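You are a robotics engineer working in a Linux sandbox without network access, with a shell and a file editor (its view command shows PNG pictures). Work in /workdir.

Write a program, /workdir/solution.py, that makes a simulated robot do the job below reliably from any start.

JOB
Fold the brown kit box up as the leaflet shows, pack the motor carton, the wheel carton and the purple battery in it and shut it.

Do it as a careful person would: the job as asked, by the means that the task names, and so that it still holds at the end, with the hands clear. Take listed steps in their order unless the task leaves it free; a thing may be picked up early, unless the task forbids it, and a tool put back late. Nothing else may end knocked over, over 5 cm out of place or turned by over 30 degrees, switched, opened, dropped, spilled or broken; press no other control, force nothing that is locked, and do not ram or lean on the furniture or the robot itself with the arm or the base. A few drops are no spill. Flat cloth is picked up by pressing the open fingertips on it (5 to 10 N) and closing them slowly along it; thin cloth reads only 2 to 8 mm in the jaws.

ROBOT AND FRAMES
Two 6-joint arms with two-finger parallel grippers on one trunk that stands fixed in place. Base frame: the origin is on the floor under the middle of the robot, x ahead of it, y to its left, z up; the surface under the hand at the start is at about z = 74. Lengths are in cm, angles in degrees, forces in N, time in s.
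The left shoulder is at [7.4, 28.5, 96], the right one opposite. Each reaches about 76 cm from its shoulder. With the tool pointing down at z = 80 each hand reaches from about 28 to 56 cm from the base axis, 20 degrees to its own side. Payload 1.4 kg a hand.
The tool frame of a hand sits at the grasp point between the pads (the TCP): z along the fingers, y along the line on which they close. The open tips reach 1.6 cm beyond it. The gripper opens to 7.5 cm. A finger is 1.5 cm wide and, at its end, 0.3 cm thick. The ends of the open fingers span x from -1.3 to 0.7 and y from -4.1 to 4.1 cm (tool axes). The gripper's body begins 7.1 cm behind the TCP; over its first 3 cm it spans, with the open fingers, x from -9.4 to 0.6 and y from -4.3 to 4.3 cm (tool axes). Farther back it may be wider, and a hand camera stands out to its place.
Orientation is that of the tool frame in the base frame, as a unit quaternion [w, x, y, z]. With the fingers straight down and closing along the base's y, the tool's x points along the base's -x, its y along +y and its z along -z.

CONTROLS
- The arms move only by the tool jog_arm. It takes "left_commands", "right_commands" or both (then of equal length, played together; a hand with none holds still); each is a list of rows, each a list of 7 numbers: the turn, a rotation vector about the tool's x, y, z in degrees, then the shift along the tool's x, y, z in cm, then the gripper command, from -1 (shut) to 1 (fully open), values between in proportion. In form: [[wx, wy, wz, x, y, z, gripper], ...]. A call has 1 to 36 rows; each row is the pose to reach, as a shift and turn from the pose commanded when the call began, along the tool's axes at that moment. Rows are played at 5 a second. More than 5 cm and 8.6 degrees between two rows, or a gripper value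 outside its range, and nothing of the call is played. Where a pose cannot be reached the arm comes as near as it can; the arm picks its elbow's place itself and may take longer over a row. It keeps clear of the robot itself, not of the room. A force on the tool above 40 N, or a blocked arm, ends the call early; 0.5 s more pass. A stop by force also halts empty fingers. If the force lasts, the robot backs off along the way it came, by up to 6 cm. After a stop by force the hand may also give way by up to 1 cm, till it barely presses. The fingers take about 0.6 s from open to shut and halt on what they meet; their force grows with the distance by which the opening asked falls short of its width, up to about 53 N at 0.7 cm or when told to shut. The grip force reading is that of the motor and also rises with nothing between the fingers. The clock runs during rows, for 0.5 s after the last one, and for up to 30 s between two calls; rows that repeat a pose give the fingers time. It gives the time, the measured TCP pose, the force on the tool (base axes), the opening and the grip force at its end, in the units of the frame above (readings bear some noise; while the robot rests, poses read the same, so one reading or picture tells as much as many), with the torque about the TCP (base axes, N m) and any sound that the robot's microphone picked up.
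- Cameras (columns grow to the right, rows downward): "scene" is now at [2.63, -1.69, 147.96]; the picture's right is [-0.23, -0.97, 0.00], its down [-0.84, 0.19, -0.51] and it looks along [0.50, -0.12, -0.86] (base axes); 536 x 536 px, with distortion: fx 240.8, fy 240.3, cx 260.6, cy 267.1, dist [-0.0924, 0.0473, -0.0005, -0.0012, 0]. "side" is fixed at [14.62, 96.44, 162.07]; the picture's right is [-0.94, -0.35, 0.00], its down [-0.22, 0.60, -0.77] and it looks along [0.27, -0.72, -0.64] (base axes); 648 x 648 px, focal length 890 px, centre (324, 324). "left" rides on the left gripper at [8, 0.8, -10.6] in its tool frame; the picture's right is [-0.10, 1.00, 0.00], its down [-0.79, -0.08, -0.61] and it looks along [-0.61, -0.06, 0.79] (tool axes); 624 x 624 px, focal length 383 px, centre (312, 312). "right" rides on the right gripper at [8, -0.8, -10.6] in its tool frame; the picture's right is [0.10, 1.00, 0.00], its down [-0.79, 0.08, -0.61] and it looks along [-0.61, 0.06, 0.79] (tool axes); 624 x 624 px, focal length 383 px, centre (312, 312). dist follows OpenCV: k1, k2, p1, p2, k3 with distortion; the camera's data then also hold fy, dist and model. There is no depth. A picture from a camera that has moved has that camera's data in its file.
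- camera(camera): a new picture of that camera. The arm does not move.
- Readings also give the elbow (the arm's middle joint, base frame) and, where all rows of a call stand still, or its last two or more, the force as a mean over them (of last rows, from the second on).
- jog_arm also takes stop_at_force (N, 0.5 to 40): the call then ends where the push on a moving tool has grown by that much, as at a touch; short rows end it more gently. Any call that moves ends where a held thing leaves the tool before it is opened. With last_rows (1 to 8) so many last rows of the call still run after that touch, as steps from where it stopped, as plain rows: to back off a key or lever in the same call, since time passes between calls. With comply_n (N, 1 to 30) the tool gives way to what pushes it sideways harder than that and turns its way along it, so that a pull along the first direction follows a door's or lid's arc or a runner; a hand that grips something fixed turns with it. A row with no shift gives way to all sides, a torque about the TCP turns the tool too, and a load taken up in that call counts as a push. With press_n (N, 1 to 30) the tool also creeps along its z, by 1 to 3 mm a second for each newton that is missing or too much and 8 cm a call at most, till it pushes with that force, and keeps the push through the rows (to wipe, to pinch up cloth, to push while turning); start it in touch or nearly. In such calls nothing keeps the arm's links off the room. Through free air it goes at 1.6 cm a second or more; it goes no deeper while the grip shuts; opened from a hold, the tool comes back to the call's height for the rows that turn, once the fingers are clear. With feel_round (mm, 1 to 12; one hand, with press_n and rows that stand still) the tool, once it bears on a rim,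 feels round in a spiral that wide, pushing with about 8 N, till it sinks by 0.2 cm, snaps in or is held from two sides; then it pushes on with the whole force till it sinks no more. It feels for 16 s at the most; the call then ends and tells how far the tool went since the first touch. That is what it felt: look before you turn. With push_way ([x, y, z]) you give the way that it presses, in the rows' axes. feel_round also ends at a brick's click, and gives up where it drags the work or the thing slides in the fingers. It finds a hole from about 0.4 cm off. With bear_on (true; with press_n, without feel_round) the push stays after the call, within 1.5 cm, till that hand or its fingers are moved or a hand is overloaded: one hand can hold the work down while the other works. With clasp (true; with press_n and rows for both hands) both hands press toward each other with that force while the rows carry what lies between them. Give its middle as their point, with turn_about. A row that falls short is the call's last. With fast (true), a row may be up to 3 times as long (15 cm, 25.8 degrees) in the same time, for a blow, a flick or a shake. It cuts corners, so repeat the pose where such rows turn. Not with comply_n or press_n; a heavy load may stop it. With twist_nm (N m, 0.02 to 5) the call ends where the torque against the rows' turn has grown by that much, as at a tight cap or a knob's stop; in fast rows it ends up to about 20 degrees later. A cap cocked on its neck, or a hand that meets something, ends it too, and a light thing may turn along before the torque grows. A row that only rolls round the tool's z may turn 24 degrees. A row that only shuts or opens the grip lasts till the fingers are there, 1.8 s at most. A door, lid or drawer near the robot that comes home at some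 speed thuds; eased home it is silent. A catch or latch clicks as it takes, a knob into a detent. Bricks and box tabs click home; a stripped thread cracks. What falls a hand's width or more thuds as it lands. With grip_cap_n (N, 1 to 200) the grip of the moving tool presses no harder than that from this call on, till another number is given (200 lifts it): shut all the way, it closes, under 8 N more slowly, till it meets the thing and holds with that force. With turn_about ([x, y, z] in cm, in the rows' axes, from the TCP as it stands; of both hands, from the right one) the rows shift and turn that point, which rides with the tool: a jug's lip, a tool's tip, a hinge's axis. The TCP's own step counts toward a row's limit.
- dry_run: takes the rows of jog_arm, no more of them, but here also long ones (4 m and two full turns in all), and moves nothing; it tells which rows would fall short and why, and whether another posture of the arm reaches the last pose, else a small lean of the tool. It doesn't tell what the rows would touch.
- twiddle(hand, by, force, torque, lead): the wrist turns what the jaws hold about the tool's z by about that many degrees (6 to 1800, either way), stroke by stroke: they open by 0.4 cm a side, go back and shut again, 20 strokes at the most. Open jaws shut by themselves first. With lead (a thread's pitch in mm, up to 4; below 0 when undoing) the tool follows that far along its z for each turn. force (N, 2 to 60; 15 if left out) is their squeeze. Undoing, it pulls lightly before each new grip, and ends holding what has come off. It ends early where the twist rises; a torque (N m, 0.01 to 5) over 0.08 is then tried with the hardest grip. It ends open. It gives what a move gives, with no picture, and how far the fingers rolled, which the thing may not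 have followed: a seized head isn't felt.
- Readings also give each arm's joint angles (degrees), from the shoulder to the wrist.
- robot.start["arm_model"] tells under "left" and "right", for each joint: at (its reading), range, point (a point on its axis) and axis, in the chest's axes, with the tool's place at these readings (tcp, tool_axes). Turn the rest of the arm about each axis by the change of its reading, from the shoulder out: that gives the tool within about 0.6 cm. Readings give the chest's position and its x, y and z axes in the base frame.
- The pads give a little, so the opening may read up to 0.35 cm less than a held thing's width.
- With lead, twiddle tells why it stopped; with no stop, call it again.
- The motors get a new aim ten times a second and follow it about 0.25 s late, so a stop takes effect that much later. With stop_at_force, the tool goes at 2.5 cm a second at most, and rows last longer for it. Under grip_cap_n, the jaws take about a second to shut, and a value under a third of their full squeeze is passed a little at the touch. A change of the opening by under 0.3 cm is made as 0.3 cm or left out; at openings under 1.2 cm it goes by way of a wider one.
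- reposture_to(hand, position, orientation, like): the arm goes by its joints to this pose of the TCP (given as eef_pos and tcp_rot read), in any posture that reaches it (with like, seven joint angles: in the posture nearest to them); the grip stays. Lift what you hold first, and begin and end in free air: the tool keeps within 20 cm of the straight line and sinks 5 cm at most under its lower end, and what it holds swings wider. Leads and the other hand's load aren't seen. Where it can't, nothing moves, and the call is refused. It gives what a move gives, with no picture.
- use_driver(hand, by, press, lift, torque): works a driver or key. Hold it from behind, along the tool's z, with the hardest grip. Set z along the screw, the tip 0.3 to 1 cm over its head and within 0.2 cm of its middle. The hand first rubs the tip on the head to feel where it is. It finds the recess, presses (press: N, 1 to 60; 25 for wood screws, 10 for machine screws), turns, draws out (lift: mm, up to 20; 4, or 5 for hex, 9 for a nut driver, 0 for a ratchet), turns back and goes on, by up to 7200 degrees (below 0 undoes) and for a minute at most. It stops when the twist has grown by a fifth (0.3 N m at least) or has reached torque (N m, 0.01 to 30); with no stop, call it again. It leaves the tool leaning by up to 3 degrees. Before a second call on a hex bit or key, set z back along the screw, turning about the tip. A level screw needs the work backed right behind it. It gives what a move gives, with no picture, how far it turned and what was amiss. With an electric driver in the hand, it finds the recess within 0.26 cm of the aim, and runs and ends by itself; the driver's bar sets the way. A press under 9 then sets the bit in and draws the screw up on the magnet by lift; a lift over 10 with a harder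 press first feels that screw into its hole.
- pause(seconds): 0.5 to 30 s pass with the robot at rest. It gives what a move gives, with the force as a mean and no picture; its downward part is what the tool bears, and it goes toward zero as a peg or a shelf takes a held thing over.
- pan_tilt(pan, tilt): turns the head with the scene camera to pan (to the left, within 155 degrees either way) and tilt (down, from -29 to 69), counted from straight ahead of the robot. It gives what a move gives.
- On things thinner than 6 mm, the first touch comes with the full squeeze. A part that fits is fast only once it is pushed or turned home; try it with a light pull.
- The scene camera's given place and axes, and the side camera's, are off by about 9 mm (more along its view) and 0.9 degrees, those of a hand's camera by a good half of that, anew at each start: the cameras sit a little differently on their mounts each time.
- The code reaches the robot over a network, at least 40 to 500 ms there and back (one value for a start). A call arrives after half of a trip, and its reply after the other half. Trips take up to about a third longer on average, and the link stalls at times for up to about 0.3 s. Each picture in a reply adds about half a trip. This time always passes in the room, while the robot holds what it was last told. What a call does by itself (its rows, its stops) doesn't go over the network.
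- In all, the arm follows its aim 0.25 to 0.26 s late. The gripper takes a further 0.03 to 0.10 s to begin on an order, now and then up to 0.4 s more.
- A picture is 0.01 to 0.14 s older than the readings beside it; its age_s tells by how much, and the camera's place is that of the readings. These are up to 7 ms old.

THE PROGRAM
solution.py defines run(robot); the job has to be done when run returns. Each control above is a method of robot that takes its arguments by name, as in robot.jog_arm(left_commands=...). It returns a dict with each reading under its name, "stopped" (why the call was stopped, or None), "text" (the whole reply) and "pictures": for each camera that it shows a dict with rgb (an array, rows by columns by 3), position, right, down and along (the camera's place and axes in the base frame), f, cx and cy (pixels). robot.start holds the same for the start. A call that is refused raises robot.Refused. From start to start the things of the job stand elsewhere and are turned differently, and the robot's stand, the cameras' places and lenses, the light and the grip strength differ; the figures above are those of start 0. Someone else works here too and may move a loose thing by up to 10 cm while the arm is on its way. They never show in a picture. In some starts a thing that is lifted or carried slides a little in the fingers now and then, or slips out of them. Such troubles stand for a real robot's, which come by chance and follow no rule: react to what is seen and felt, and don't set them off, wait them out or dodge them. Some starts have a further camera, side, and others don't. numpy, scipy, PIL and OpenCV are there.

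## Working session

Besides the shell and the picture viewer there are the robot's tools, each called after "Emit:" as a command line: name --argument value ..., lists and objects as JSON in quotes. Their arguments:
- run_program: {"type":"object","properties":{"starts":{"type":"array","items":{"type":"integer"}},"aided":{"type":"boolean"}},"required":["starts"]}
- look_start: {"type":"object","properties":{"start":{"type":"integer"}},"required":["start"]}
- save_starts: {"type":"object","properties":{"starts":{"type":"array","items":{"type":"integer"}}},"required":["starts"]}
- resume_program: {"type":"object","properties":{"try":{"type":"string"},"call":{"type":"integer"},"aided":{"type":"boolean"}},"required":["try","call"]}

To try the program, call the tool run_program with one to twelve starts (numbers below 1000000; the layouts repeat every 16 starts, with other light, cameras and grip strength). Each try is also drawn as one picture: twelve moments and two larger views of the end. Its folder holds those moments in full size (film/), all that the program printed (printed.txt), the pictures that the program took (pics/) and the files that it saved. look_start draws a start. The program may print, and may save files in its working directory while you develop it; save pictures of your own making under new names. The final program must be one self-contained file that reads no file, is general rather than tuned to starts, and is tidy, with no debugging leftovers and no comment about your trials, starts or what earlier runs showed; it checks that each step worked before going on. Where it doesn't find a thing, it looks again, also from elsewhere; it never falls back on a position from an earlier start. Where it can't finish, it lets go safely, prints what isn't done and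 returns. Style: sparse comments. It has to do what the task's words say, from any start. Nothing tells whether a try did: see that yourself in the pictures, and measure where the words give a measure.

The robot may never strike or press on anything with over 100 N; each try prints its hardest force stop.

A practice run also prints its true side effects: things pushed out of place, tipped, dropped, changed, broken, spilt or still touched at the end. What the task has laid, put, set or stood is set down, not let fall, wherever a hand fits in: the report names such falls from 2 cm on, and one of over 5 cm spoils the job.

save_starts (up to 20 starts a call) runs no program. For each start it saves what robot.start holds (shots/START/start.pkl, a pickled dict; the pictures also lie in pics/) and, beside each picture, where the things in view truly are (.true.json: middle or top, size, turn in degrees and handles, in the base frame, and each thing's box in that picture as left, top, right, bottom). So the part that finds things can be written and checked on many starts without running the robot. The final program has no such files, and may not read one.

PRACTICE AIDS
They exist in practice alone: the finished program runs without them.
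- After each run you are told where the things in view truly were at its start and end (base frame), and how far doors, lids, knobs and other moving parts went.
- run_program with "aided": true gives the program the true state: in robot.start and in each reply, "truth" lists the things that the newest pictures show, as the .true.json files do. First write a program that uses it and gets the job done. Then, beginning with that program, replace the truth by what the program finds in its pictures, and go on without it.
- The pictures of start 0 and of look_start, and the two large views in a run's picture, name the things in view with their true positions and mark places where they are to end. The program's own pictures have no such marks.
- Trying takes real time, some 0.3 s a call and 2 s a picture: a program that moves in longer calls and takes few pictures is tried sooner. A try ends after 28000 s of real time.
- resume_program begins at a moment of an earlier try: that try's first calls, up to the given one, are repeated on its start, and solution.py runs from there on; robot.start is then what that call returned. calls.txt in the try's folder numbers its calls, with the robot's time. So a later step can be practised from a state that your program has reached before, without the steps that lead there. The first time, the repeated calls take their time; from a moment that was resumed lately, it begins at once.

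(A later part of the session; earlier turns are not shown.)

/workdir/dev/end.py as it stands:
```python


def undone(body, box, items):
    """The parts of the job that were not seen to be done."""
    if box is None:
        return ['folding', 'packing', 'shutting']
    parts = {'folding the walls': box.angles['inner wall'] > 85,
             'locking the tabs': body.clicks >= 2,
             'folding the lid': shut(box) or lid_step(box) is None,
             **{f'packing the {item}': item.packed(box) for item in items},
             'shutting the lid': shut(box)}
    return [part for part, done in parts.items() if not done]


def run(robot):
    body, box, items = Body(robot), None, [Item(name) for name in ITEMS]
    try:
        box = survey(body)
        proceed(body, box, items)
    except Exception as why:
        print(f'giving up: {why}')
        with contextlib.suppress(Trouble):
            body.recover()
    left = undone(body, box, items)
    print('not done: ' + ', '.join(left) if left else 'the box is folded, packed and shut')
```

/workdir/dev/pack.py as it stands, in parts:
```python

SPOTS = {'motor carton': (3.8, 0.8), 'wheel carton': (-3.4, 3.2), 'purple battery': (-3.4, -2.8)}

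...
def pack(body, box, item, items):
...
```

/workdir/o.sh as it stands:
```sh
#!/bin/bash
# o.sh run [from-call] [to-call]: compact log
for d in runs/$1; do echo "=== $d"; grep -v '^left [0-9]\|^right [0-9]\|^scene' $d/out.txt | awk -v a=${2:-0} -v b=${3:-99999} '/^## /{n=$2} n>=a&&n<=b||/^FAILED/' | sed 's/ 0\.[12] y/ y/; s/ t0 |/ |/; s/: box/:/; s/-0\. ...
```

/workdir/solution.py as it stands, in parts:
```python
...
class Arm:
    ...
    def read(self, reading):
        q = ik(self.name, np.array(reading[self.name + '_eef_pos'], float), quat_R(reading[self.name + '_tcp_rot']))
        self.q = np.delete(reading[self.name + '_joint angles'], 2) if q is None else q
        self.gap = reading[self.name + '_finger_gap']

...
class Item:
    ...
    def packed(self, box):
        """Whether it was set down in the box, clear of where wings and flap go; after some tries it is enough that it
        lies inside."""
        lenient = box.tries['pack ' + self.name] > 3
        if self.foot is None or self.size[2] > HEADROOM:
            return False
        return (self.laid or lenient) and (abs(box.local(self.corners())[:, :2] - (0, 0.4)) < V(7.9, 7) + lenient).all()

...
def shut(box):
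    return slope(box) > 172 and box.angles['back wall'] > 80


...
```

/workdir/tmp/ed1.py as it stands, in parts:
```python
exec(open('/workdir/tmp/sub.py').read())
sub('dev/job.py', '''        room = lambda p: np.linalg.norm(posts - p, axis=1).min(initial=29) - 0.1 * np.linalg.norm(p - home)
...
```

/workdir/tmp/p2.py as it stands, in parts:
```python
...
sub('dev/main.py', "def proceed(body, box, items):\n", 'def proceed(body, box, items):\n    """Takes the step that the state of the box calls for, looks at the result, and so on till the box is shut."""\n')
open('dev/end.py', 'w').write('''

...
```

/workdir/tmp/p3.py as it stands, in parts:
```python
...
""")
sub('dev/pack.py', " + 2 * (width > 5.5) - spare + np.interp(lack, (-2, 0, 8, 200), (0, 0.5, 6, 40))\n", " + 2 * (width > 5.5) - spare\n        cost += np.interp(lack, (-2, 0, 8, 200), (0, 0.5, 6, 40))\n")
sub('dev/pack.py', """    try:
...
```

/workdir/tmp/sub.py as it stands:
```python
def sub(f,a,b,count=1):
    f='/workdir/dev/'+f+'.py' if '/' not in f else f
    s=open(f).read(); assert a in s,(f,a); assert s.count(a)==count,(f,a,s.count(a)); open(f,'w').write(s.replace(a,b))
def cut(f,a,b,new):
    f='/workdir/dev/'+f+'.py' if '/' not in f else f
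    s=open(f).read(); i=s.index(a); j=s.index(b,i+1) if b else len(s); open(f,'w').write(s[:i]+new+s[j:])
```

```bash
cd /workdir && ./o.sh 175_start1047 185 215 | cut -c1-150; sed -n 210,245p runs/174_start1047/calls.txt | awk '{printf "%s:%s:%s ", $1,$2,substr($4,1,3)}'; echo; sed -n 186,214p runs/175_start1047/calls.txt | awk '{printf "%s:%s:%s ", $1,$2,substr($4,1,3)}'; ls runs/174_start1047/pics | sed -n 70,100p | tr '\n' ' '
```

```text
=== runs/175_start1047
## 193 roll front
[198 489s] low: -0.3 0 y-0 | WT 98 IW 58 BW 3 LBE -16 | r 0.5,-7.2,1.0 e 0.5,0.2,0.5 F -0,0,-6 g 2.6/2
[199 491s] shut: -0.3 0 y-0 | WT 70 IW 110 BW 3 LBE -16 | r 0.6,-8.2,1.1 e 0.6,0.1,0.6 F -0,0,-2 g 0.8/46
[201 496s] t_shut: -0.4 0 y-0 | WT 70 IW 110 BW 3 LBE -16 | r 0.5,-8.3,1.1 e 0.5,-0,0.3 F -0,0,-1 g 0.8/46
   !! 202 heard: click, click
[202 503s] seat: -0.3 0.4 y-0 | WT 80 IW 101 BW 3 LBE -16 | r 0.6,-7.9,0.3 e 0.6,0.4,-0.5 F -1,-1,3 g 0.9/9
[203 504s] t_free: -0.3 0.4 y-0 | WT 79 IW 100 BW 3 LBE -16 | r 0.2,-8.0,0.4 e 0.2,0.3,-0.4 F -0,-1,2 g 3.0/0
[212 516s] look q 1.65 at [39.9 11.6 -1.7] moved [ 0.1  0.4 -0.5] LBE -15
## 212 fold back ears
peak MB 260 cpu 47
210:534.7:jog 211:534.9:cam 212:535.1:cam 213:543.1:jog 214:545.6:jog 215:551.6:jog 216:556.9:jog 217:557.8:jog 218:560.0:jog 219:560.8:jog 220:562.9:jog 221:565.6:jog 222:567.9:jog 223:574.4:jog 224:576.1:jog 225:579.3:jog 226:582.0:jog 227:585.1:jog 228:586.0:rep 229:587.0:rep 230:588.1:jog 231:592.8:jog 232:593.0:cam 233:593.2:cam 234:593.5:cam 235:595.9:jog 236:596.0:cam 237:596.3:cam 238:605.8:jog 239:607.7:jog 240:609.6:jog 241:613.9:jog 242:620.8:jog 243:625.3:jog 244:627.2:jog 245:632.3:jog 
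186:460.8:jog 187:463.3:jog 188:463.4:cam 189:463.7:cam 190:464.0:cam 191:466.2:jog 192:466.4:cam 193:466.7:cam 194:474.2:jog 195:476.7:jog 196:482.1:jog 197:487.4:jog 198:489.1:jog 199:491.2:jog 200:493.9:jog 201:496.2:jog 202:502.7:jog 203:504.4:jog 204:507.1:jog 205:508.3:jog 206:513.0:jog 207:513.2:cam 208:513.6:cam 209:514.0:cam 210:516.4:jog 211:516.6:cam 212:516.9:cam 121_left.png 122_right.json 122_right.png 123_scene.json 123_scene.png 125_left.json 125_left.png 126_right.json 126_right.png 135_left.json 135_left.png 136_right.json 136_right.png 137_scene.json 137_scene.png 139_left.json 139_left.png 140_right.json 140_right.png 155_left.json 155_left.png 156_right.json 156_right.png 157_scene.json 157_scene.png 159_left.json 159_left.png 160_right.json 160_right.png 175_left.json 175_left.png 
```

```bash
cd /workdir && for d in runs/16[0-9]_start* runs/17[01]_start*; do [ -f $d/out.txt ] || continue; n=$(grep -c "seat:" $d/out.txt); if [ "$n" -ge 2 ] || grep -q "roll front: stopped" $d/out.txt; then echo "-- $d $n"; ./o.sh $(basename $d) | grep -E "seat:|click|roll front:" | cut -c1-130; fi; done | head -70
```

```text
-- runs/170_start1012 2
[226 550s] seat: | r -0.2,-8.7,0.3 e -0.2,-0.4,-0.5 F -0,0,1 g 0.9/11
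   !! 229 heard: click, click
[229 560s] seat: | r -0,-8.2,0.3 e -0,0.1,-0.5 F -0,-1,3 g 0.9/4
-- runs/170_start1014 2
[258 611s] seat: | r 0,-8.6,0.5 e 0,-0.3,-0.3 F -0,0,0 g 0.9/15
   !! 261 heard: click, click
[261 622s] seat: | r -0.1,-8.8,0.5 e -0.1,-0.5,-0.3 F 0,0,1 g 1.0/6
-- runs/170_start1015 2
[204 496s] seat: | r 0.1,-7.6,0.3 e 0.1,0.7,-0.5 F -0,-1,2 g 0.9/10
   !! 207 heard: click, click
[207 508s] seat: | r 0,-7.9,0.3 e 0,0.4,-0.5 F 0,-1,3 g 0.9/26
-- runs/170_start1016 2
[242 590s] seat: | r 0.2,-8.2,0.6 e 0.2,0.1,-0.2 F -0,-0,2 g 0.9/10
   !! 245 heard: click, click
[245 602s] seat: | r -0.1,-7.8,0.6 e -0.1,0.5,-0.2 F 0,-1,3 g 0.9/28
-- runs/170_start1017 2
[246 575s] seat: | r -0.2,-8.8,0.3 e -0.2,-0.5,-0.5 F 0,0,1 g 0.9/13
   !! 249 heard: click, click
[249 586s] seat: | r -0,-8.7,0.4 e -0,-0.4,-0.4 F 0,1,-3 g 0.9/3
-- runs/170_start1020 2
[225 525s] seat: | r 0.2,-7.8,0.4 e 0.2,0.5,-0.4 F -0,-1,2 g 0.9/14
   !! 228 heard: click, click
[228 537s] seat: | r 0.1,-8.2,0.3 e 0.1,0.1,-0.5 F -0,-0,1 g 0.9/6
-- runs/170_start1022 2
[249 606s] seat: | r 0.1,-8.4,1.0 e 0.1,-0.1,0.2 F 0,0,2 g 0.9/14
   !! 252 heard: click, click
[252 618s] seat: | r -0.1,-8.1,0.7 e -0.1,0.2,-0.1 F 0,-0,3 g 1.0/5
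-- runs/171_start1025 2
[218 613s] seat: | r 0.3,-8.5,0.6 e 0.3,-0.2,-0.2 F -0,-0,3 g 0.9/10
   !! 221 heard: click, click
[221 626s] seat: | r 0.1,-8.4,0.5 e 0.1,-0.1,-0.3 F -0,-0,3 g 0.9/5
-- runs/171_start1026 2
[234 550s] seat: | r 0.2,-8.6,0.4 e 0.2,-0.3,-0.4 F 0,1,-1 g 0.9/13
   !! 237 heard: click, click
[237 560s] seat: | r 0.2,-8.1,0.3 e 0.2,0.2,-0.5 F 0,-0,1 g 1.0/6
-- runs/171_start1027 2
[198 499s] seat: | r 0.3,-7.8,0.4 e 0.3,0.5,-0.4 F -1,-1,3 g 0.9/12
   !! 201 heard: click, click
[201 511s] seat: | r 0.1,-7.9,0.3 e 0.1,0.4,-0.5 F -0,-1,2 g 0.9/6
-- runs/171_start1028 2
[239 638s] seat: | r -0.1,-8.4,0.2 e -0.1,-0.1,-0.6 F -0,-0,2 g 0.9/15
   !! 242 heard: click, click
[242 650s] seat: | r 0.1,-8.2,0.4 e 0.1,0.1,-0.4 F -0,-0,1 g 0.9/4
-- runs/171_start1030 2
[261 607s] seat: | r 0.2,-8.5,0.5 e 0.2,-0.2,-0.3 F 0,0,2 g 0.9/16
   !! 263 heard: click, click
[264 618s] seat: | r -0.2,-8.2,0.4 e -0.2,0.1,-0.4 F 1,-0,3 g 1.0/5
-- runs/171_start1034 1
[203 488s] seat: | r 0.4,-7.9,0.3 e 0.4,0.4,-0.5 F -1,-1,2 g 0.9/11
   !! 206 heard: click, click
roll front: stopped in row 22 (right hand): the force on the tool passed its limit at 40 N (the readings are from after the stop)
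-- runs/171_start1037 2
[224 613s] seat: | r 0.4,-7.7,0.4 e 0.4,0.6,-0.4 F -0,-1,2 g 0.9/11
   !! 227 heard: click, click
[227 626s] seat: | r 0.2,-8.1,0.4 e 0.2,0.2,-0.4 F -0,-0,2 g 0.9/9
-- runs/171_start1038 2
[260 604s] seat: | r -0.2,-8.6,0.5 e -0.2,-0.3,-0.3 F 0,0,3 g 0.9/15
   !! 262 heard: click, click
[263 614s] seat: | r -0.4,-8.5,0.3 e -0.4,-0.2,-0.5 F 0,0,2 g 0.9/3
```

```bash
cd /workdir && cat > tmp/ed2.py <<'EOF'
exec(open('/workdir/tmp/sub.py').read())
sub('dev/end.py', "**{f'packing the {item}': item.packed(box) for item in items},", "**{f'packing the {item}': shut(box) or item.packed(box) for item in items},")
sub('dev/pack.py', "'wheel carton': (-3.4, 3.2)", "'wheel carton': (-3.4, 3.7)")
EOF
python3 tmp/ed2.py && ./fin.py && sed -n 1,560p solution.py
```

```text
undefined {'self'} unused {'run'} lines 2152 longest 120
unused methods []
"""Folds the kit box, packs the two cartons and the battery in it, and shuts it.

The flat blank is found with the head camera and slid to where both hands reach it; there it also serves to calibrate
the arms and cameras. From then on a model of the box is fitted to new pictures after every step, and the next step is
chosen from what they show, so that one that has failed is done again. Units: cm, degrees, N.
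"""
import collections
import contextlib
import itertools
import math
import re

import cv2
import numpy as np
from scipy.fft import fft2, ifft2
from scipy.optimize import least_squares, minimize
from scipy.spatial.transform import Rotation as Rot

X, Y, Z = np.eye(3)
DOWN = np.diag([-1.0, 1.0, -1.0])
HANDS = ('left', 'right')
OTHER = {'left': 'right', 'right': 'left'}
SIDE = {'left': 1.0, 'right': -1.0}
LIMITS = np.array([[-148, 173], [-56, 118], [35, 175], [-88, 88], [2, 178], [-118, 118]], float)
TOOL0 = np.array([[0, 0, 1.0], [0, 1, 0], [-1, 0, 0]])


def V(*values):
    return np.array(values, float)


def sin(degrees):
    return math.sin(math.radians(degrees))


def cos(degrees):
    return math.cos(math.radians(degrees))


def quat_R(q):
    return Rot.from_quat([q[1], q[2], q[3], q[0]]).as_matrix()


def R_quat(R):
    q = Rot.from_matrix(R).as_quat()
    return [float(v) for v in (q[3], q[0], q[1], q[2])]


def unit(v):
    v = np.asarray(v, float)
    return v / np.linalg.norm(v)


def rot(axis, deg):
    return cv2.Rodrigues(unit(axis) * math.radians(deg))[0]


def rotvec(R):
    return np.degrees(Rot.from_matrix(R).as_rotvec())


def fk(h, q, links=False):
    """The pose of the TCP at these joint angles."""
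    s = SIDE[h]
    R1 = rot(Z, -s * q[0])
    sh = V(6, 30 * s, 96) + R1 @ V(2, 0, 0)
    el = sh + R1 @ rot(Y, q[1]) @ V(0, 0, 26.4)
    R3 = R1 @ rot(Y, q[1] + q[2] - 90)
    j4 = el + R3 @ V(24.5, 0, 6)
    R4 = R3 @ rot(Y, q[3])
    w = j4 + R4 @ V(7.4, 0, 0)
    R = R4 @ rot(Z, s * (q[4] - 90)) @ rot(X, -s * q[5]) @ TOOL0
    p = w + R @ V(4.4, 0, 16.63)
    return (p, R, (sh, el, j4, w, R4)) if links else (p, R)


def ik(h, p, R):
    """The joint angles for this pose of the TCP, or None."""
    s = SIDE[h]
    w = p - R @ V(4.4, 0, 16.63) - V(6, 30 * s, 96)
    yaw = math.degrees(math.atan2(w[1], w[0]))
    Rl = rot(Z, -yaw) @ R
    z = Rl[:, 2]
    side = math.degrees(math.asin(np.clip(z[1], -1, 1)))
    pitch = math.atan2(-z[2], z[0])
    r = math.hypot(w[0], w[1]) - 2 - 7.4 * math.cos(pitch)
    u = w[2] + 7.4 * math.sin(pitch)
    a, b, d = 26.4, math.hypot(24.5, 6), math.hypot(r, u)
    if d > a + b - 0.05 or d < 5:
        return None
    q2 = 90 - math.degrees(math.atan2(u, r) + math.acos((a * a + d * d - b * b) / (2 * a * d)))
    q3 = 180 - math.degrees(math.acos((a * a + b * b - d * d) / (2 * a * b))) + math.degrees(math.atan2(6, 24.5))
    pitch = math.degrees(pitch)
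    M = (rot(Y, pitch) @ rot(Z, side)).T @ Rl @ TOOL0.T
    roll = math.degrees(math.atan2(M[2, 1], M[1, 1]))
    return V(-s * yaw, q2, q3, pitch + 90 - q2 - q3, 90 + s * side, -s * roll)


def jacobian(h, q):
    p, R = fk(h, q)
    J = np.zeros((6, 6))
    for j in range(6):
        p2, R2 = fk(h, q + 0.01 * np.eye(6)[j])
        J[:3, j] = (p2 - p) / 0.01
        J[3:, j] = rotvec(R2 @ R.T) / 0.01
    return J


def turned(vector):
    return cv2.Rodrigues(np.radians(np.asarray(vector, float)))[0]


def tool(z, x):
    """The tool's axes with the fingers along z and the camera's side towards x."""
    z = unit(z)
    x = unit(np.asarray(x, float) - z * (z @ x))
    return np.column_stack([x, np.cross(z, x), z])


# ---- The kit box in its own frame: u across, v towards the lid, w up, from the middle of the floor's underside

CARD = 0.3


def _panels():
    both = lambda half: half + [(-u, v) for u, v in half[::-1]]
    P = {
        'floor': (None, None, both([(9.15, -8.65), (9.15, 8.62)])),
        'front wall': ('floor', (0, -8.65, 0, -1), both([(9.22, -13.45), (9.22, -8.65)])),
        'wall top': ('front wall', (0, -13.45, 0, -1), both([(8.85, -14.15), (8.85, -13.45)])),
        'inner wall': ('wall top', (0, -14.15, 0, -1),
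                       both([(3.2, -18.6), (3.4, -19.0), (6.6, -19.0), (6.8, -18.6), (8.6, -18.6), (8.8, -14.15)])),
        'back wall': ('floor', (0, 8.62, 0, 1), both([(9.15, 8.62), (9.15, 13.5)])),
        'lid': ('back wall', (0, 13.5, 0, 1), both([(8.7, 13.5), (8.7, 29.75)])),
        'lid flap': ('lid', (0, 29.75, 0, 1), both([(8.2, 29.75), (7.0, 33.7)])),
    }
    for name, s in (('left', -1), ('right', 1)):
        m = lambda pts: [(s * u, v) for u, v in pts][::s]
        P[name + ' side'] = ('floor', (s * 9.15, 0, s, 0),
                             m([(9.15, -8.3), (13.95, -8.3), (13.95, 8.33), (9.15, 8.33)]))
        P[name + ' front ear'] = (name + ' side', (0, -8.3, 0, -1),
                                  m([(9.4, -14.2), (12.7, -14.2), (13.7, -12.3), (13.7, -8.3), (9.4, -8.3)]))
        P[name + ' back ear'] = (name + ' side', (0, 8.33, 0, 1),
                                 m([(9.4, 8.33), (13.7, 8.33), (13.7, 12.0), (12.7, 13.8), (9.4, 13.8)]))
        P[name + ' lid wing'] = ('lid', (s * 8.7, 0, s, 0),
                                 m([(8.7, 14.1), (9.8, 14.5), (11.4, 16.15), (12.65, 18.4), (12.65, 27.5), (8.7, 29)]))
    return {n: (p, h, np.array(q, float)) for n, (p, h, q) in P.items()}


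PANELS = _panels()
NAMES = list(PANELS)
SLOTS = [np.array([(s * 3.15, -8.25), (s * 3.15, -7.72), (s * 6.85, -7.72), (s * 6.85, -8.25)][::s]) for s in (-1, 1)]


def frames(angles):
    """For each panel the turn and shift that take it from the flat blank to its place. Angles may be arrays."""
    F = {'floor': (np.eye(3), np.zeros(3))}
    for n, (parent, hinge, _) in PANELS.items():
        if parent:
            R, t = F[parent]
            u, v, du, dv = hinge
            at, K = V(u, v, CARD / 2), np.array([[0, 0, -du], [0, 0, -dv], [du, dv, 0]])
            a = np.radians(angles.get(n, 0.0))[..., None, None]
            H = np.eye(3) + np.sin(a) * K + (1 - np.cos(a)) * (K @ K)
            F[n] = R @ H, t + (R @ (at - H @ at)[..., None])[..., 0]
    return F


def _sites(step=1.3):
    """Short pieces of the cut edges and creases: panel, middle, half length as a vector, and the child for a crease."""
    out = []
    for k, (n, (parent, hinge, poly)) in enumerate(PANELS.items()):
        for ring in [poly] + (SLOTS if n == 'floor' else []):
            for a, b in zip(ring, np.roll(ring, -1, 0)):
                length = np.linalg.norm(b - a)
                count = max(1, round(length / step))
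                for i in range(count if length > 0.8 else 0):
                    mid = a + (b - a) * (i + 0.5) / count
                    on = [c for c, (p, h, _) in PANELS.items()
                          if n in (c, p) and h and abs((mid - h[:2]) @ h[2:]) < 0.01]
                    if n not in on:
                        out.append((k, *mid, CARD / 2, *((b - a) / count / 2), 0, NAMES.index(on[0]) if on else -1))
    out = np.array(out)
    return out[:, 0].astype(int), out[:, 1:4], out[:, 4:7], out[:, 7].astype(int)


SITE_PANEL, SITE_AT, SITE_HALF, SITE_CHILD = _sites()


def inside(poly, q):
    a, b = poly[:, None], np.roll(poly, -1, 0)[:, None]
    with np.errstate(divide='ignore', invalid='ignore'):
        cross = ((a[..., 1] > q[:, 1]) != (b[..., 1] > q[:, 1])) & (
            q[:, 0] < a[..., 0] + (q[:, 1] - a[..., 1]) * (b[..., 0] - a[..., 0]) / (b[..., 1] - a[..., 1]))
    return cross.sum(0) % 2 == 1


def hidden(F, eye, P, slack=0.5):
    """Which of the points P some panel hides from the eye."""
    out, far = False, np.linalg.norm(P - eye, axis=-1)
    for n, (R, t) in F.items():
        e, q = np.broadcast_arrays((eye - t)[..., None, :] @ R, (P - t[..., None, :]) @ R)
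        with np.errstate(divide='ignore', invalid='ignore'):
            s = (CARD / 2 - e[..., 2]) / (q[..., 2] - e[..., 2])
        cut = (s > 0) & ((1 - s) * far > slack) & (abs(q[..., 2] - CARD / 2) > 0.2)
        if cut.any():
            cut[cut] = inside(PANELS[n][2], e[cut][:, :2] + (q[cut] - e[cut])[:, :2] * s[cut][:, None])
        out = out | cut
    return out


# ---- Edges in pictures

WOOD = V(1, 0.78, 0.52)


class View:
    """A picture with its camera; R holds the camera's right, down and along as columns."""
    def __init__(self, pic):
        self.rgb = pic['rgb']
        self.p, self.R = np.array(pic['position'], float), np.array([pic['right'], pic['down'], pic['along']], float).T
        self.K = np.array([[pic['f'], 0, pic['cx']], [0, pic.get('fy', pic['f']), pic['cy']], [0, 0, 1]], float)
        if 'dist' in pic:
            self.rgb = cv2.undistort(self.rgb, self.K, np.array(pic['dist'], float))
        c = cv2.GaussianBlur(self.rgb.astype(np.float32), (0, 0), 0.6)
        self.grey = np.log(c[..., :2].mean(2) + 10)
        self.free = np.ones(self.grey.shape, np.uint8)

    def project(self, P, pose=None):
        p, R = pose or (self.p, self.R)
        q = (P - p) @ R
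        return q[..., :2] / np.maximum(q[..., 2:], 1e-3) * self.K.diagonal()[:2] + self.K[:2, 2]

    def ground(self, uv, z):
        d = np.concatenate([(uv - self.K[:2, 2]) / self.K.diagonal()[:2], np.ones_like(uv[..., :1])], -1) @ self.R.T
        return self.p + d * (z - self.p[2]) / d[..., 2:]

    def sample(self, image, uv):
        flat = uv.reshape(len(uv), -1, 2).astype(np.float32)
        return cv2.remap(image, flat, None, cv2.INTER_LINEAR, borderMode=cv2.BORDER_CONSTANT).reshape(uv.shape[:-1])


def plane(xs, ys, z):
    return np.stack(np.broadcast_arrays(*np.meshgrid(xs, ys), z), -1)


def placed(angles):
    F = frames(angles)
    R = np.array([F[n][0] for n in NAMES])[SITE_PANEL]
    t = np.array([F[n][1] for n in NAMES])[SITE_PANEL]
    return F, R, np.einsum('nij,nj->ni', R, SITE_AT) + t


class Edges:
    """How well the picture shows each piece of edge, at offsets across its expected place."""
    def __init__(self, view, pose, angles, reach):
        eye = pose[0]
        F, R, P = placed(angles)
        half, up = np.einsum('nij,nj->ni', R, SITE_HALF), R[:, :, 2]
        out = np.cross(half, up)
        out /= np.linalg.norm(out, axis=1, keepdims=True)
        look = eye - P
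        face = np.sign((look * up).sum(1))
        crease = SITE_CHILD >= 0
        bend = np.array([angles.get(n, 0.0) for n in NAMES])[SITE_CHILD] * crease
        shows = ~crease & ((look * out).sum(1) > 0)
        self.lift = np.where(shows, 0, face * CARD / 2)[:, None] * up
        self.lift -= (crease * face * CARD / 2 * np.tan(np.radians(np.clip(bend, 0, 100)) / 2))[:, None] * out
        P = P + self.lift
        uv = view.project(P, pose)
        along = (view.project(P + half, pose) - view.project(P - half, pose)) / 2
        length = np.linalg.norm(along, axis=1)
        normal = along[:, ::-1] * [-1, 1] / (length[:, None] + 1e-6)
        across = lambda d: abs(((view.project(P + d, pose) - uv) * normal).sum(1))
        width = np.where(crease, across(0.3 * out), shows * across(CARD / 2 * up))
        ok = (((P - eye) @ pose[1][:, 2]) > 4) & (length > 1.5) & (view.sample(view.free, uv) > 0)
        ok &= ~crease | (abs((look * up).sum(1)) > 0.15 * np.linalg.norm(look, axis=1))
        ok[ok] = ~hidden(F, eye, P[ok])
        self.view, self.ids = view, np.flatnonzero(ok)
        self.uv, self.normal, self.lift = uv[ok], normal[ok], self.lift[ok]
        self.offsets = np.arange(-reach, reach + 0.1, 0.5)
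        if not ok.any():
            self.odds = np.zeros((0, len(self.offsets)))
            return
        pad = 16
        steps = np.arange(-reach - pad / 2, reach + pad / 2 + 0.1, 0.5)
        grid = (self.uv[:, None, None] + steps[:, None, None] * self.normal[:, None, None]
                + np.linspace(-0.85, 0.85, 9)[:, None] * along[ok][:, None, None])
        strips, seen = view.sample(view.grey, grid), view.sample(view.free, grid).min(2) > 0
        grey, rough = strips.mean(2), strips.std(2)
        rows, mid = np.arange(len(grey))[:, None], np.arange(len(self.offsets)) + pad
        at = lambda k, of=grey: of[rows, mid + k]
        flank = np.clip(np.round(2 * width[ok] + 3), 4, pad).astype(int)[:, None]
        core = np.clip(np.round(width[ok]), 1, 4).astype(int)[:, None]
        line = np.minimum(at(flank), at(-flank)) - (at(core) + at(0) + at(-core)) / 3
        step = abs(at(2) + at(3) - at(-2) - at(-3) - 0.3 * (at(8) - at(-8))) / 2
        flat = (crease & (bend < 20))[ok, None]
        sure = (shows & (width > 0.6))[ok, None]
        strength = np.where(flat, line / 0.018, np.where(sure, np.maximum(line / 0.05, np.minimum(step / 0.04, 0.8)),
                                                         np.maximum(line / 0.05, step / 0.025)))
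        strength = np.maximum(strength, 0)
        odds = 0.05 + strength ** 2 / (1 + strength ** 2) * (1 + 0.15 * np.minimum(strength, 6))
        flutes = at(0, rough) - np.maximum(at(flank, rough), at(-flank, rough))
        odds += sure * np.clip(flutes / 0.05 - 0.4, 0, 3)
        self.odds = np.where(at(0, seen) & at(flank, seen) & at(-flank, seen), odds, 0.2)

    def shift(self, pose, P):
        return ((self.view.project(P[self.ids] + self.lift, pose) - self.uv) * self.normal).sum(1)

    def match(self, shift, sigma):
        """The likely offset of each piece near the given one, and its weight."""
        near = np.exp(-0.5 * ((self.offsets - shift[:, None]) / sigma) ** 2)
        w = near * self.odds ** 2
        total = w.sum(1) + 1e-9
        level = total / (near.sum(1) + 1e-9)
        return (w * self.offsets).sum(1) / total, level / (level + 0.1)

    def score(self, shift):
        k = np.clip(np.round((shift - self.offsets[0]) * 2), 0, len(self.offsets) - 1).astype(int)
        return np.log(self.odds[np.arange(len(k)), k] / 0.2)


def refine(views, state, x0, spread, sigmas):
    """Fits x to the edges in the views; state(x) gives each camera's pose in the box's frame, and the angles."""
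    x = np.array(x0, float)
    for sigma in sigmas:
        poses, angles = state(x)
        edges = [Edges(v, p, angles, np.ceil(3 * sigma + 2)) for v, p in zip(views, poses)]

        def shifts(x):
            poses, angles = state(x)
            P = placed(angles)[2]
            return [e.shift(p, P) for e, p in zip(edges, poses)]
        zero = np.concatenate(shifts(x))
        J = np.array([np.concatenate(shifts(x + 0.01 * d)) - zero for d in np.eye(len(x))]).T / 0.01
        cuts, dx = np.cumsum([len(e.ids) for e in edges])[:-1], np.zeros(len(x))
        for _ in range(8):
            now = np.split(J @ dx, cuts)
            aim, w = map(np.concatenate, zip(*[e.match(d, sigma) for e, d in zip(edges, now)]))
            w = w / (1.0 + 0.3 * sigma ** 2)
            info = J.T @ (J * w[:, None])
            new = np.linalg.solve(info + np.diag(spread ** -2.0), J.T @ (w * aim) + (x0 - x) / spread ** 2)
            dx += 1.5 * (new - dx)
        x += dx
    scores = [e.score(d) for e, d in zip(edges, np.split(J @ dx, cuts))]
    return x, info, scores


def balance(view):
    """The gains that undo the camera's colour cast, from the card and wood in the middle of the table."""
    uv = view.project(np.array(list(itertools.product(np.arange(30, 50, 0.5), np.arange(-8, 30, 0.5), [TABLE]))))
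    colours = np.transpose([view.sample(view.rgb[..., k], uv) for k in range(3)])
    colours = colours[colours[:, 0] > 0]
    if not len(colours):
        raise Trouble('the table does not show')
    usual = np.median(colours[colours[:, 0] > 0.6 * np.percentile(colours[:, 0], 80)], 0) + 1
    return usual[0] * WOOD / usual


def cardish(view, gains):
    """Corrects the view's colours, and leaves out what is not coloured like card or wood."""
    view.rgb = cv2.transform(view.rgb, np.diag(gains))
    c = cv2.GaussianBlur(view.rgb.astype(np.float32), (0, 0), 1.5)
    warm = (c[..., 0] - c[..., 2]) / (c[..., 0] + 8)
    other = cv2.morphologyEx((warm < 0.3).astype(np.uint8), cv2.MORPH_OPEN, np.ones((7, 7)))
    view.free = 1 - cv2.dilate(other, np.ones((7, 7)))


def search(view, middle, reach, yaws, scale, count=4):
    """The likeliest places (x, y, yaw) of the flat blank within reach of middle."""
    n = cv2.getOptimalDFTSize(int(2 * (reach + 36) * scale))
    axis = (np.arange(n) - n // 2) / scale
    P = plane(middle[0] + axis, middle[1] + axis, middle[2] + CARD)
    uv = view.project(P)
    seen = cv2.erode(view.sample(view.free, uv) * ((P - view.p) @ view.R[:, 2] > 3), np.ones((5, 5)))
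    g = cv2.GaussianBlur(view.sample(cv2.GaussianBlur(view.grey, (0, 0), 0.1 + scale / 4), uv), (0, 0), 0.3 * scale)
    xx, yy, xy = (cv2.Sobel(g, -1, *d, ksize=3) for d in ((2, 0), (0, 2), (1, 1)))
    lines = (xx - yy + 2j * xy) * (xx + yy > 0) * seen
    lines /= abs(lines) + 4 * np.median(abs(lines[lines != 0])) if lines.any() else 1
    spectrum = fft2(lines.astype(np.complex64))
    at = np.concatenate([SITE_AT + t * SITE_HALF for t in (-0.75, -0.25, 0.25, 0.75)]) @ [1, 1j, 0]
    way = np.tile(SITE_HALF @ [1, 1j, 0], 4)
    near = abs(axis) <= reach
    found = []
    for yaw in yaws:
        turn = np.exp(1j * np.radians(yaw))
        q, pattern = at * turn * scale, np.zeros((n, n), np.complex64)
        np.add.at(pattern, (np.round(q.imag).astype(int), np.round(q.real).astype(int)), -(way * turn) ** 2 / abs(way))
        fit = ifft2(spectrum * fft2(pattern).conj()).real[near][:, near]
        i, j = np.unravel_index(fit.argmax(), fit.shape)
        found.append((fit[i, j], middle[0] + axis[near][j], middle[1] + axis[near][i], yaw))
    best = []
    for _, *x in sorted(found, reverse=True):
        if all((abs(np.subtract(x, b)) > (2, 2, 3)).any() for b in best):
            best.append(np.array(x))
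    return best[:count]


# ---- Moving the arms

TABLE = 74.0
OPEN = 7.5
TIP = V(0, 0, 1.6)
SLACK = V(0.26, 1.25, 0.76, 0.71, 0.70, 0.63)  # degrees that friction keeps each joint short of its command
STIFF = V(80, 80, 80, 10, 10, 10)  # N m per radian
BULK = V(1.8, 1.8, 1.8, 1.8, 3, 4.5, 3.5, 3.7, 4, 5, 3.5)
STAND = V(16, 89.3)  # front and top of the plate that the arms stand on
MAST = V(3, 5)  # half depth and half width of the post that bears the head
FLEX = 0.1  # share of a joint's give under load that its reading does not show


class Trouble(Exception):
    pass


class Aim:
    """A true pose of the tool, given by the place p of its point `at`, with the opening and the force to exert
    there."""
    def __init__(self, p, R, gap=0.0, F=(0, 0, 0), at=TIP):
        self.p, self.R, self.gap, self.F, self.at = np.array(p, float), R, gap, np.array(F, float), np.array(at, float)

    @property
    def tcp(self):
        return self.p - self.R @ self.at

    def but(self, **changes):
        return Aim(**{**vars(self), **changes})

    def on(self, at):
        return self.but(p=self.tcp + self.R @ at, at=at)

    def shifted(self, *d):
        return self.but(p=self.p + np.ravel(d))

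    def eased(self, shift=0.0):
        return self.but(p=self.p + shift, F=np.zeros(3))

    def about(self, point, axis, degrees):
        turn = rot(axis, degrees)
        return self.but(p=point + turn @ (self.p - point), R=turn @ self.R)

    def towards(self, other, t):
        mix = lambda a, b: a + (b - a) * t
        return Aim(mix(self.p, other.p), self.R @ turned(rotvec(self.R.T @ other.R) * t),
                   mix(self.gap, other.gap), mix(self.F, other.F), mix(self.at, other.at))


class Arm:
    """One arm, with the measured errors of its joints and of its camera's mount."""
    def __init__(self, name, reading):
        self.name = name
        self.offset, self.mount, self.blind, self.table = np.zeros(6), np.zeros(6), False, None
        self.slack, self.sag, self.lags = SLACK.copy(), np.zeros(6), []
        self.read(reading)
        self.rest()
        self.lens = self.eye(View(reading['pictures'][name]))[0]

    def read(self, reading):
        q = ik(self.name, np.array(reading[self.name + '_eef_pos'], float), quat_R(reading[self.name + '_tcp_rot']))
        self.q = np.delete(reading[self.name + '_joint angles'], 2) if q is None else q
        self.gap = reading[self.name + '_finger_gap']

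    def rest(self):
        self.sent, self.way, self.unsure = self.q, np.zeros(6), True
        self.aim = Aim(*fk(self.name, self.q + self.offset), self.gap, at=np.zeros(3)).on(TIP)

    def strain(self):
        """Degrees by which the load keeps each joint from its command."""
        return self.sent + self.sag - self.q - self.way * self.slack

    def pose(self):
        return fk(self.name, self.q + self.offset - FLEX * self.strain())

    def place(self, at=None):
        p, R = self.pose()
        return p + R @ (self.aim.at if at is None else at)

    def joints(self, aim):
        q = ik(self.name, aim.tcp, aim.R)
        return None if q is None else q - self.offset

    def room(self, aim):
        """Degrees left to the nearest joint limit."""
        q = self.joints(aim)
        return -99.0 if q is None else min((q - LIMITS[:, 0]).min(), (LIMITS[:, 1] - q).min())

    def margin(self, aim):
        """The room in the joints, or less if camera or wrist come near the robot itself, the leaflet or the wall."""
        room = self.room(aim)
        if room < 1:
            return room - 50
        balls = self.bulk(aim)
        gaps = np.minimum(*(np.linalg.norm(np.maximum(beyond, 0), axis=1)
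                            for beyond in (balls[:, ::2] - STAND, abs(balls[:, :2]) - MAST)))
        if self.table:
            gaps = np.minimum(gaps, self.table.clearance(balls))
        return min(room, 4 * (gaps - BULK).min())

    def free(self, aim, room=6):
        return self.margin(aim) > room

    def bulk(self, aim):
        """The middles of balls with the radii BULK that stand for fingers, camera, gripper, wrist and forearm."""
        p, axes, (_, elbow, bend, wrist, R) = fk(self.name, self.joints(aim), True)
        fingers = [(x, y * aim.gap, z) for x, z in ((-1.5, -3), (-6, -6)) for y in (-0.5, 0.5)]
        hand = p + np.array(fingers + [(8, 0, -11), (-4.4, 0, -9), (-4.4, 0, -13)]) @ axes.T
        return np.vstack([hand, wrist, wrist + 5.5 * R[:, 2], bend, 0.7 * bend + 0.3 * elbow])

    def reachable(self, aim, room=4):
        """The aim, with the fingers tipped outward, upright or inward as far as the arm needs it."""
        axes = np.cross(aim.p - (6, 30 * SIDE[self.name], 0), Z), np.cross(Z, aim.R[:, 2]) + 1e-6, Y
        best = -50, aim
        for tip, axis in itertools.product(range(25), axes):
            tipped = aim.but(R=rot(axis, tip) @ aim.R)
            margin = self.margin(tipped)
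            if margin > room:
                return tipped
            if margin - tip / 8 > best[0]:
                best = margin - tip / 8, tipped
        return best[1]

    def levers(self, q, at):
        J = jacobian(self.name, q + self.offset)
        return 0.573 * J[:3].T + np.cross(J[3:].T, fk(self.name, q + self.offset)[1] @ at / 100)

    def commands(self, aims):
        """Joint commands that reach the aims against friction and press with their force."""
        before, way, out = self.joints(self.aim), self.way, []
        for aim in (self.reachable(a, 1.5) for a in aims):
            if self.room(aim) < 1.0:
                raise Trouble(f'the {self.name} hand cannot reach {aim.p.round(1)}')
            q = self.joints(aim)
            way, before = np.clip(way + (q - before) / 0.15, -1, 1), q
            push = np.degrees(self.levers(q, aim.at) @ aim.F / STIFF) * (1 + FLEX) if aim.F.any() else 0
            out.append((np.clip(q + way * self.slack - self.sag + push, LIMITS[:, 0] + 0.3, LIMITS[:, 1] - 0.3),
                        way, aim))
        return out

    def row(self, q, gap):
        """The row of a call that leads from the last command to these joint angles."""
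        (p0, R0), (p, R) = fk(self.name, self.sent), fk(self.name, q)
        return [*rotvec(R0.T @ R).tolist(), *(R0.T @ (p - p0)).tolist(), float(np.clip(gap / 3.75 - 1, -1, 1))]

    def learn(self):
        """Refits friction and sag from where the arm has come to rest in free air."""
        self.lags.append((self.way, self.q - self.sent + self.way * SLACK))
        way, lag = map(np.array, zip(*self.lags[-30:]))
        for j in range(6):
            A = np.c_[-way[:, j], np.ones(len(way))] * (abs(way[:, j, None]) > 0.9)
            more, self.sag[j] = np.linalg.solve(A.T @ A + np.diag([0.7, 1.5]), A.T @ lag[:, j])
            self.slack[j] = SLACK[j] + more

    def eye(self, view):
        """The pose of the view's camera on the tool, by the last readings."""
        p, R = fk(self.name, self.q)
        return R.T @ (view.p - p), R.T @ view.R

    def camera(self, q, eye, offset=None, mount=None):
        p, R = fk(self.name, q + (self.offset if offset is None else offset))
        mount = self.mount if mount is None else mount
```

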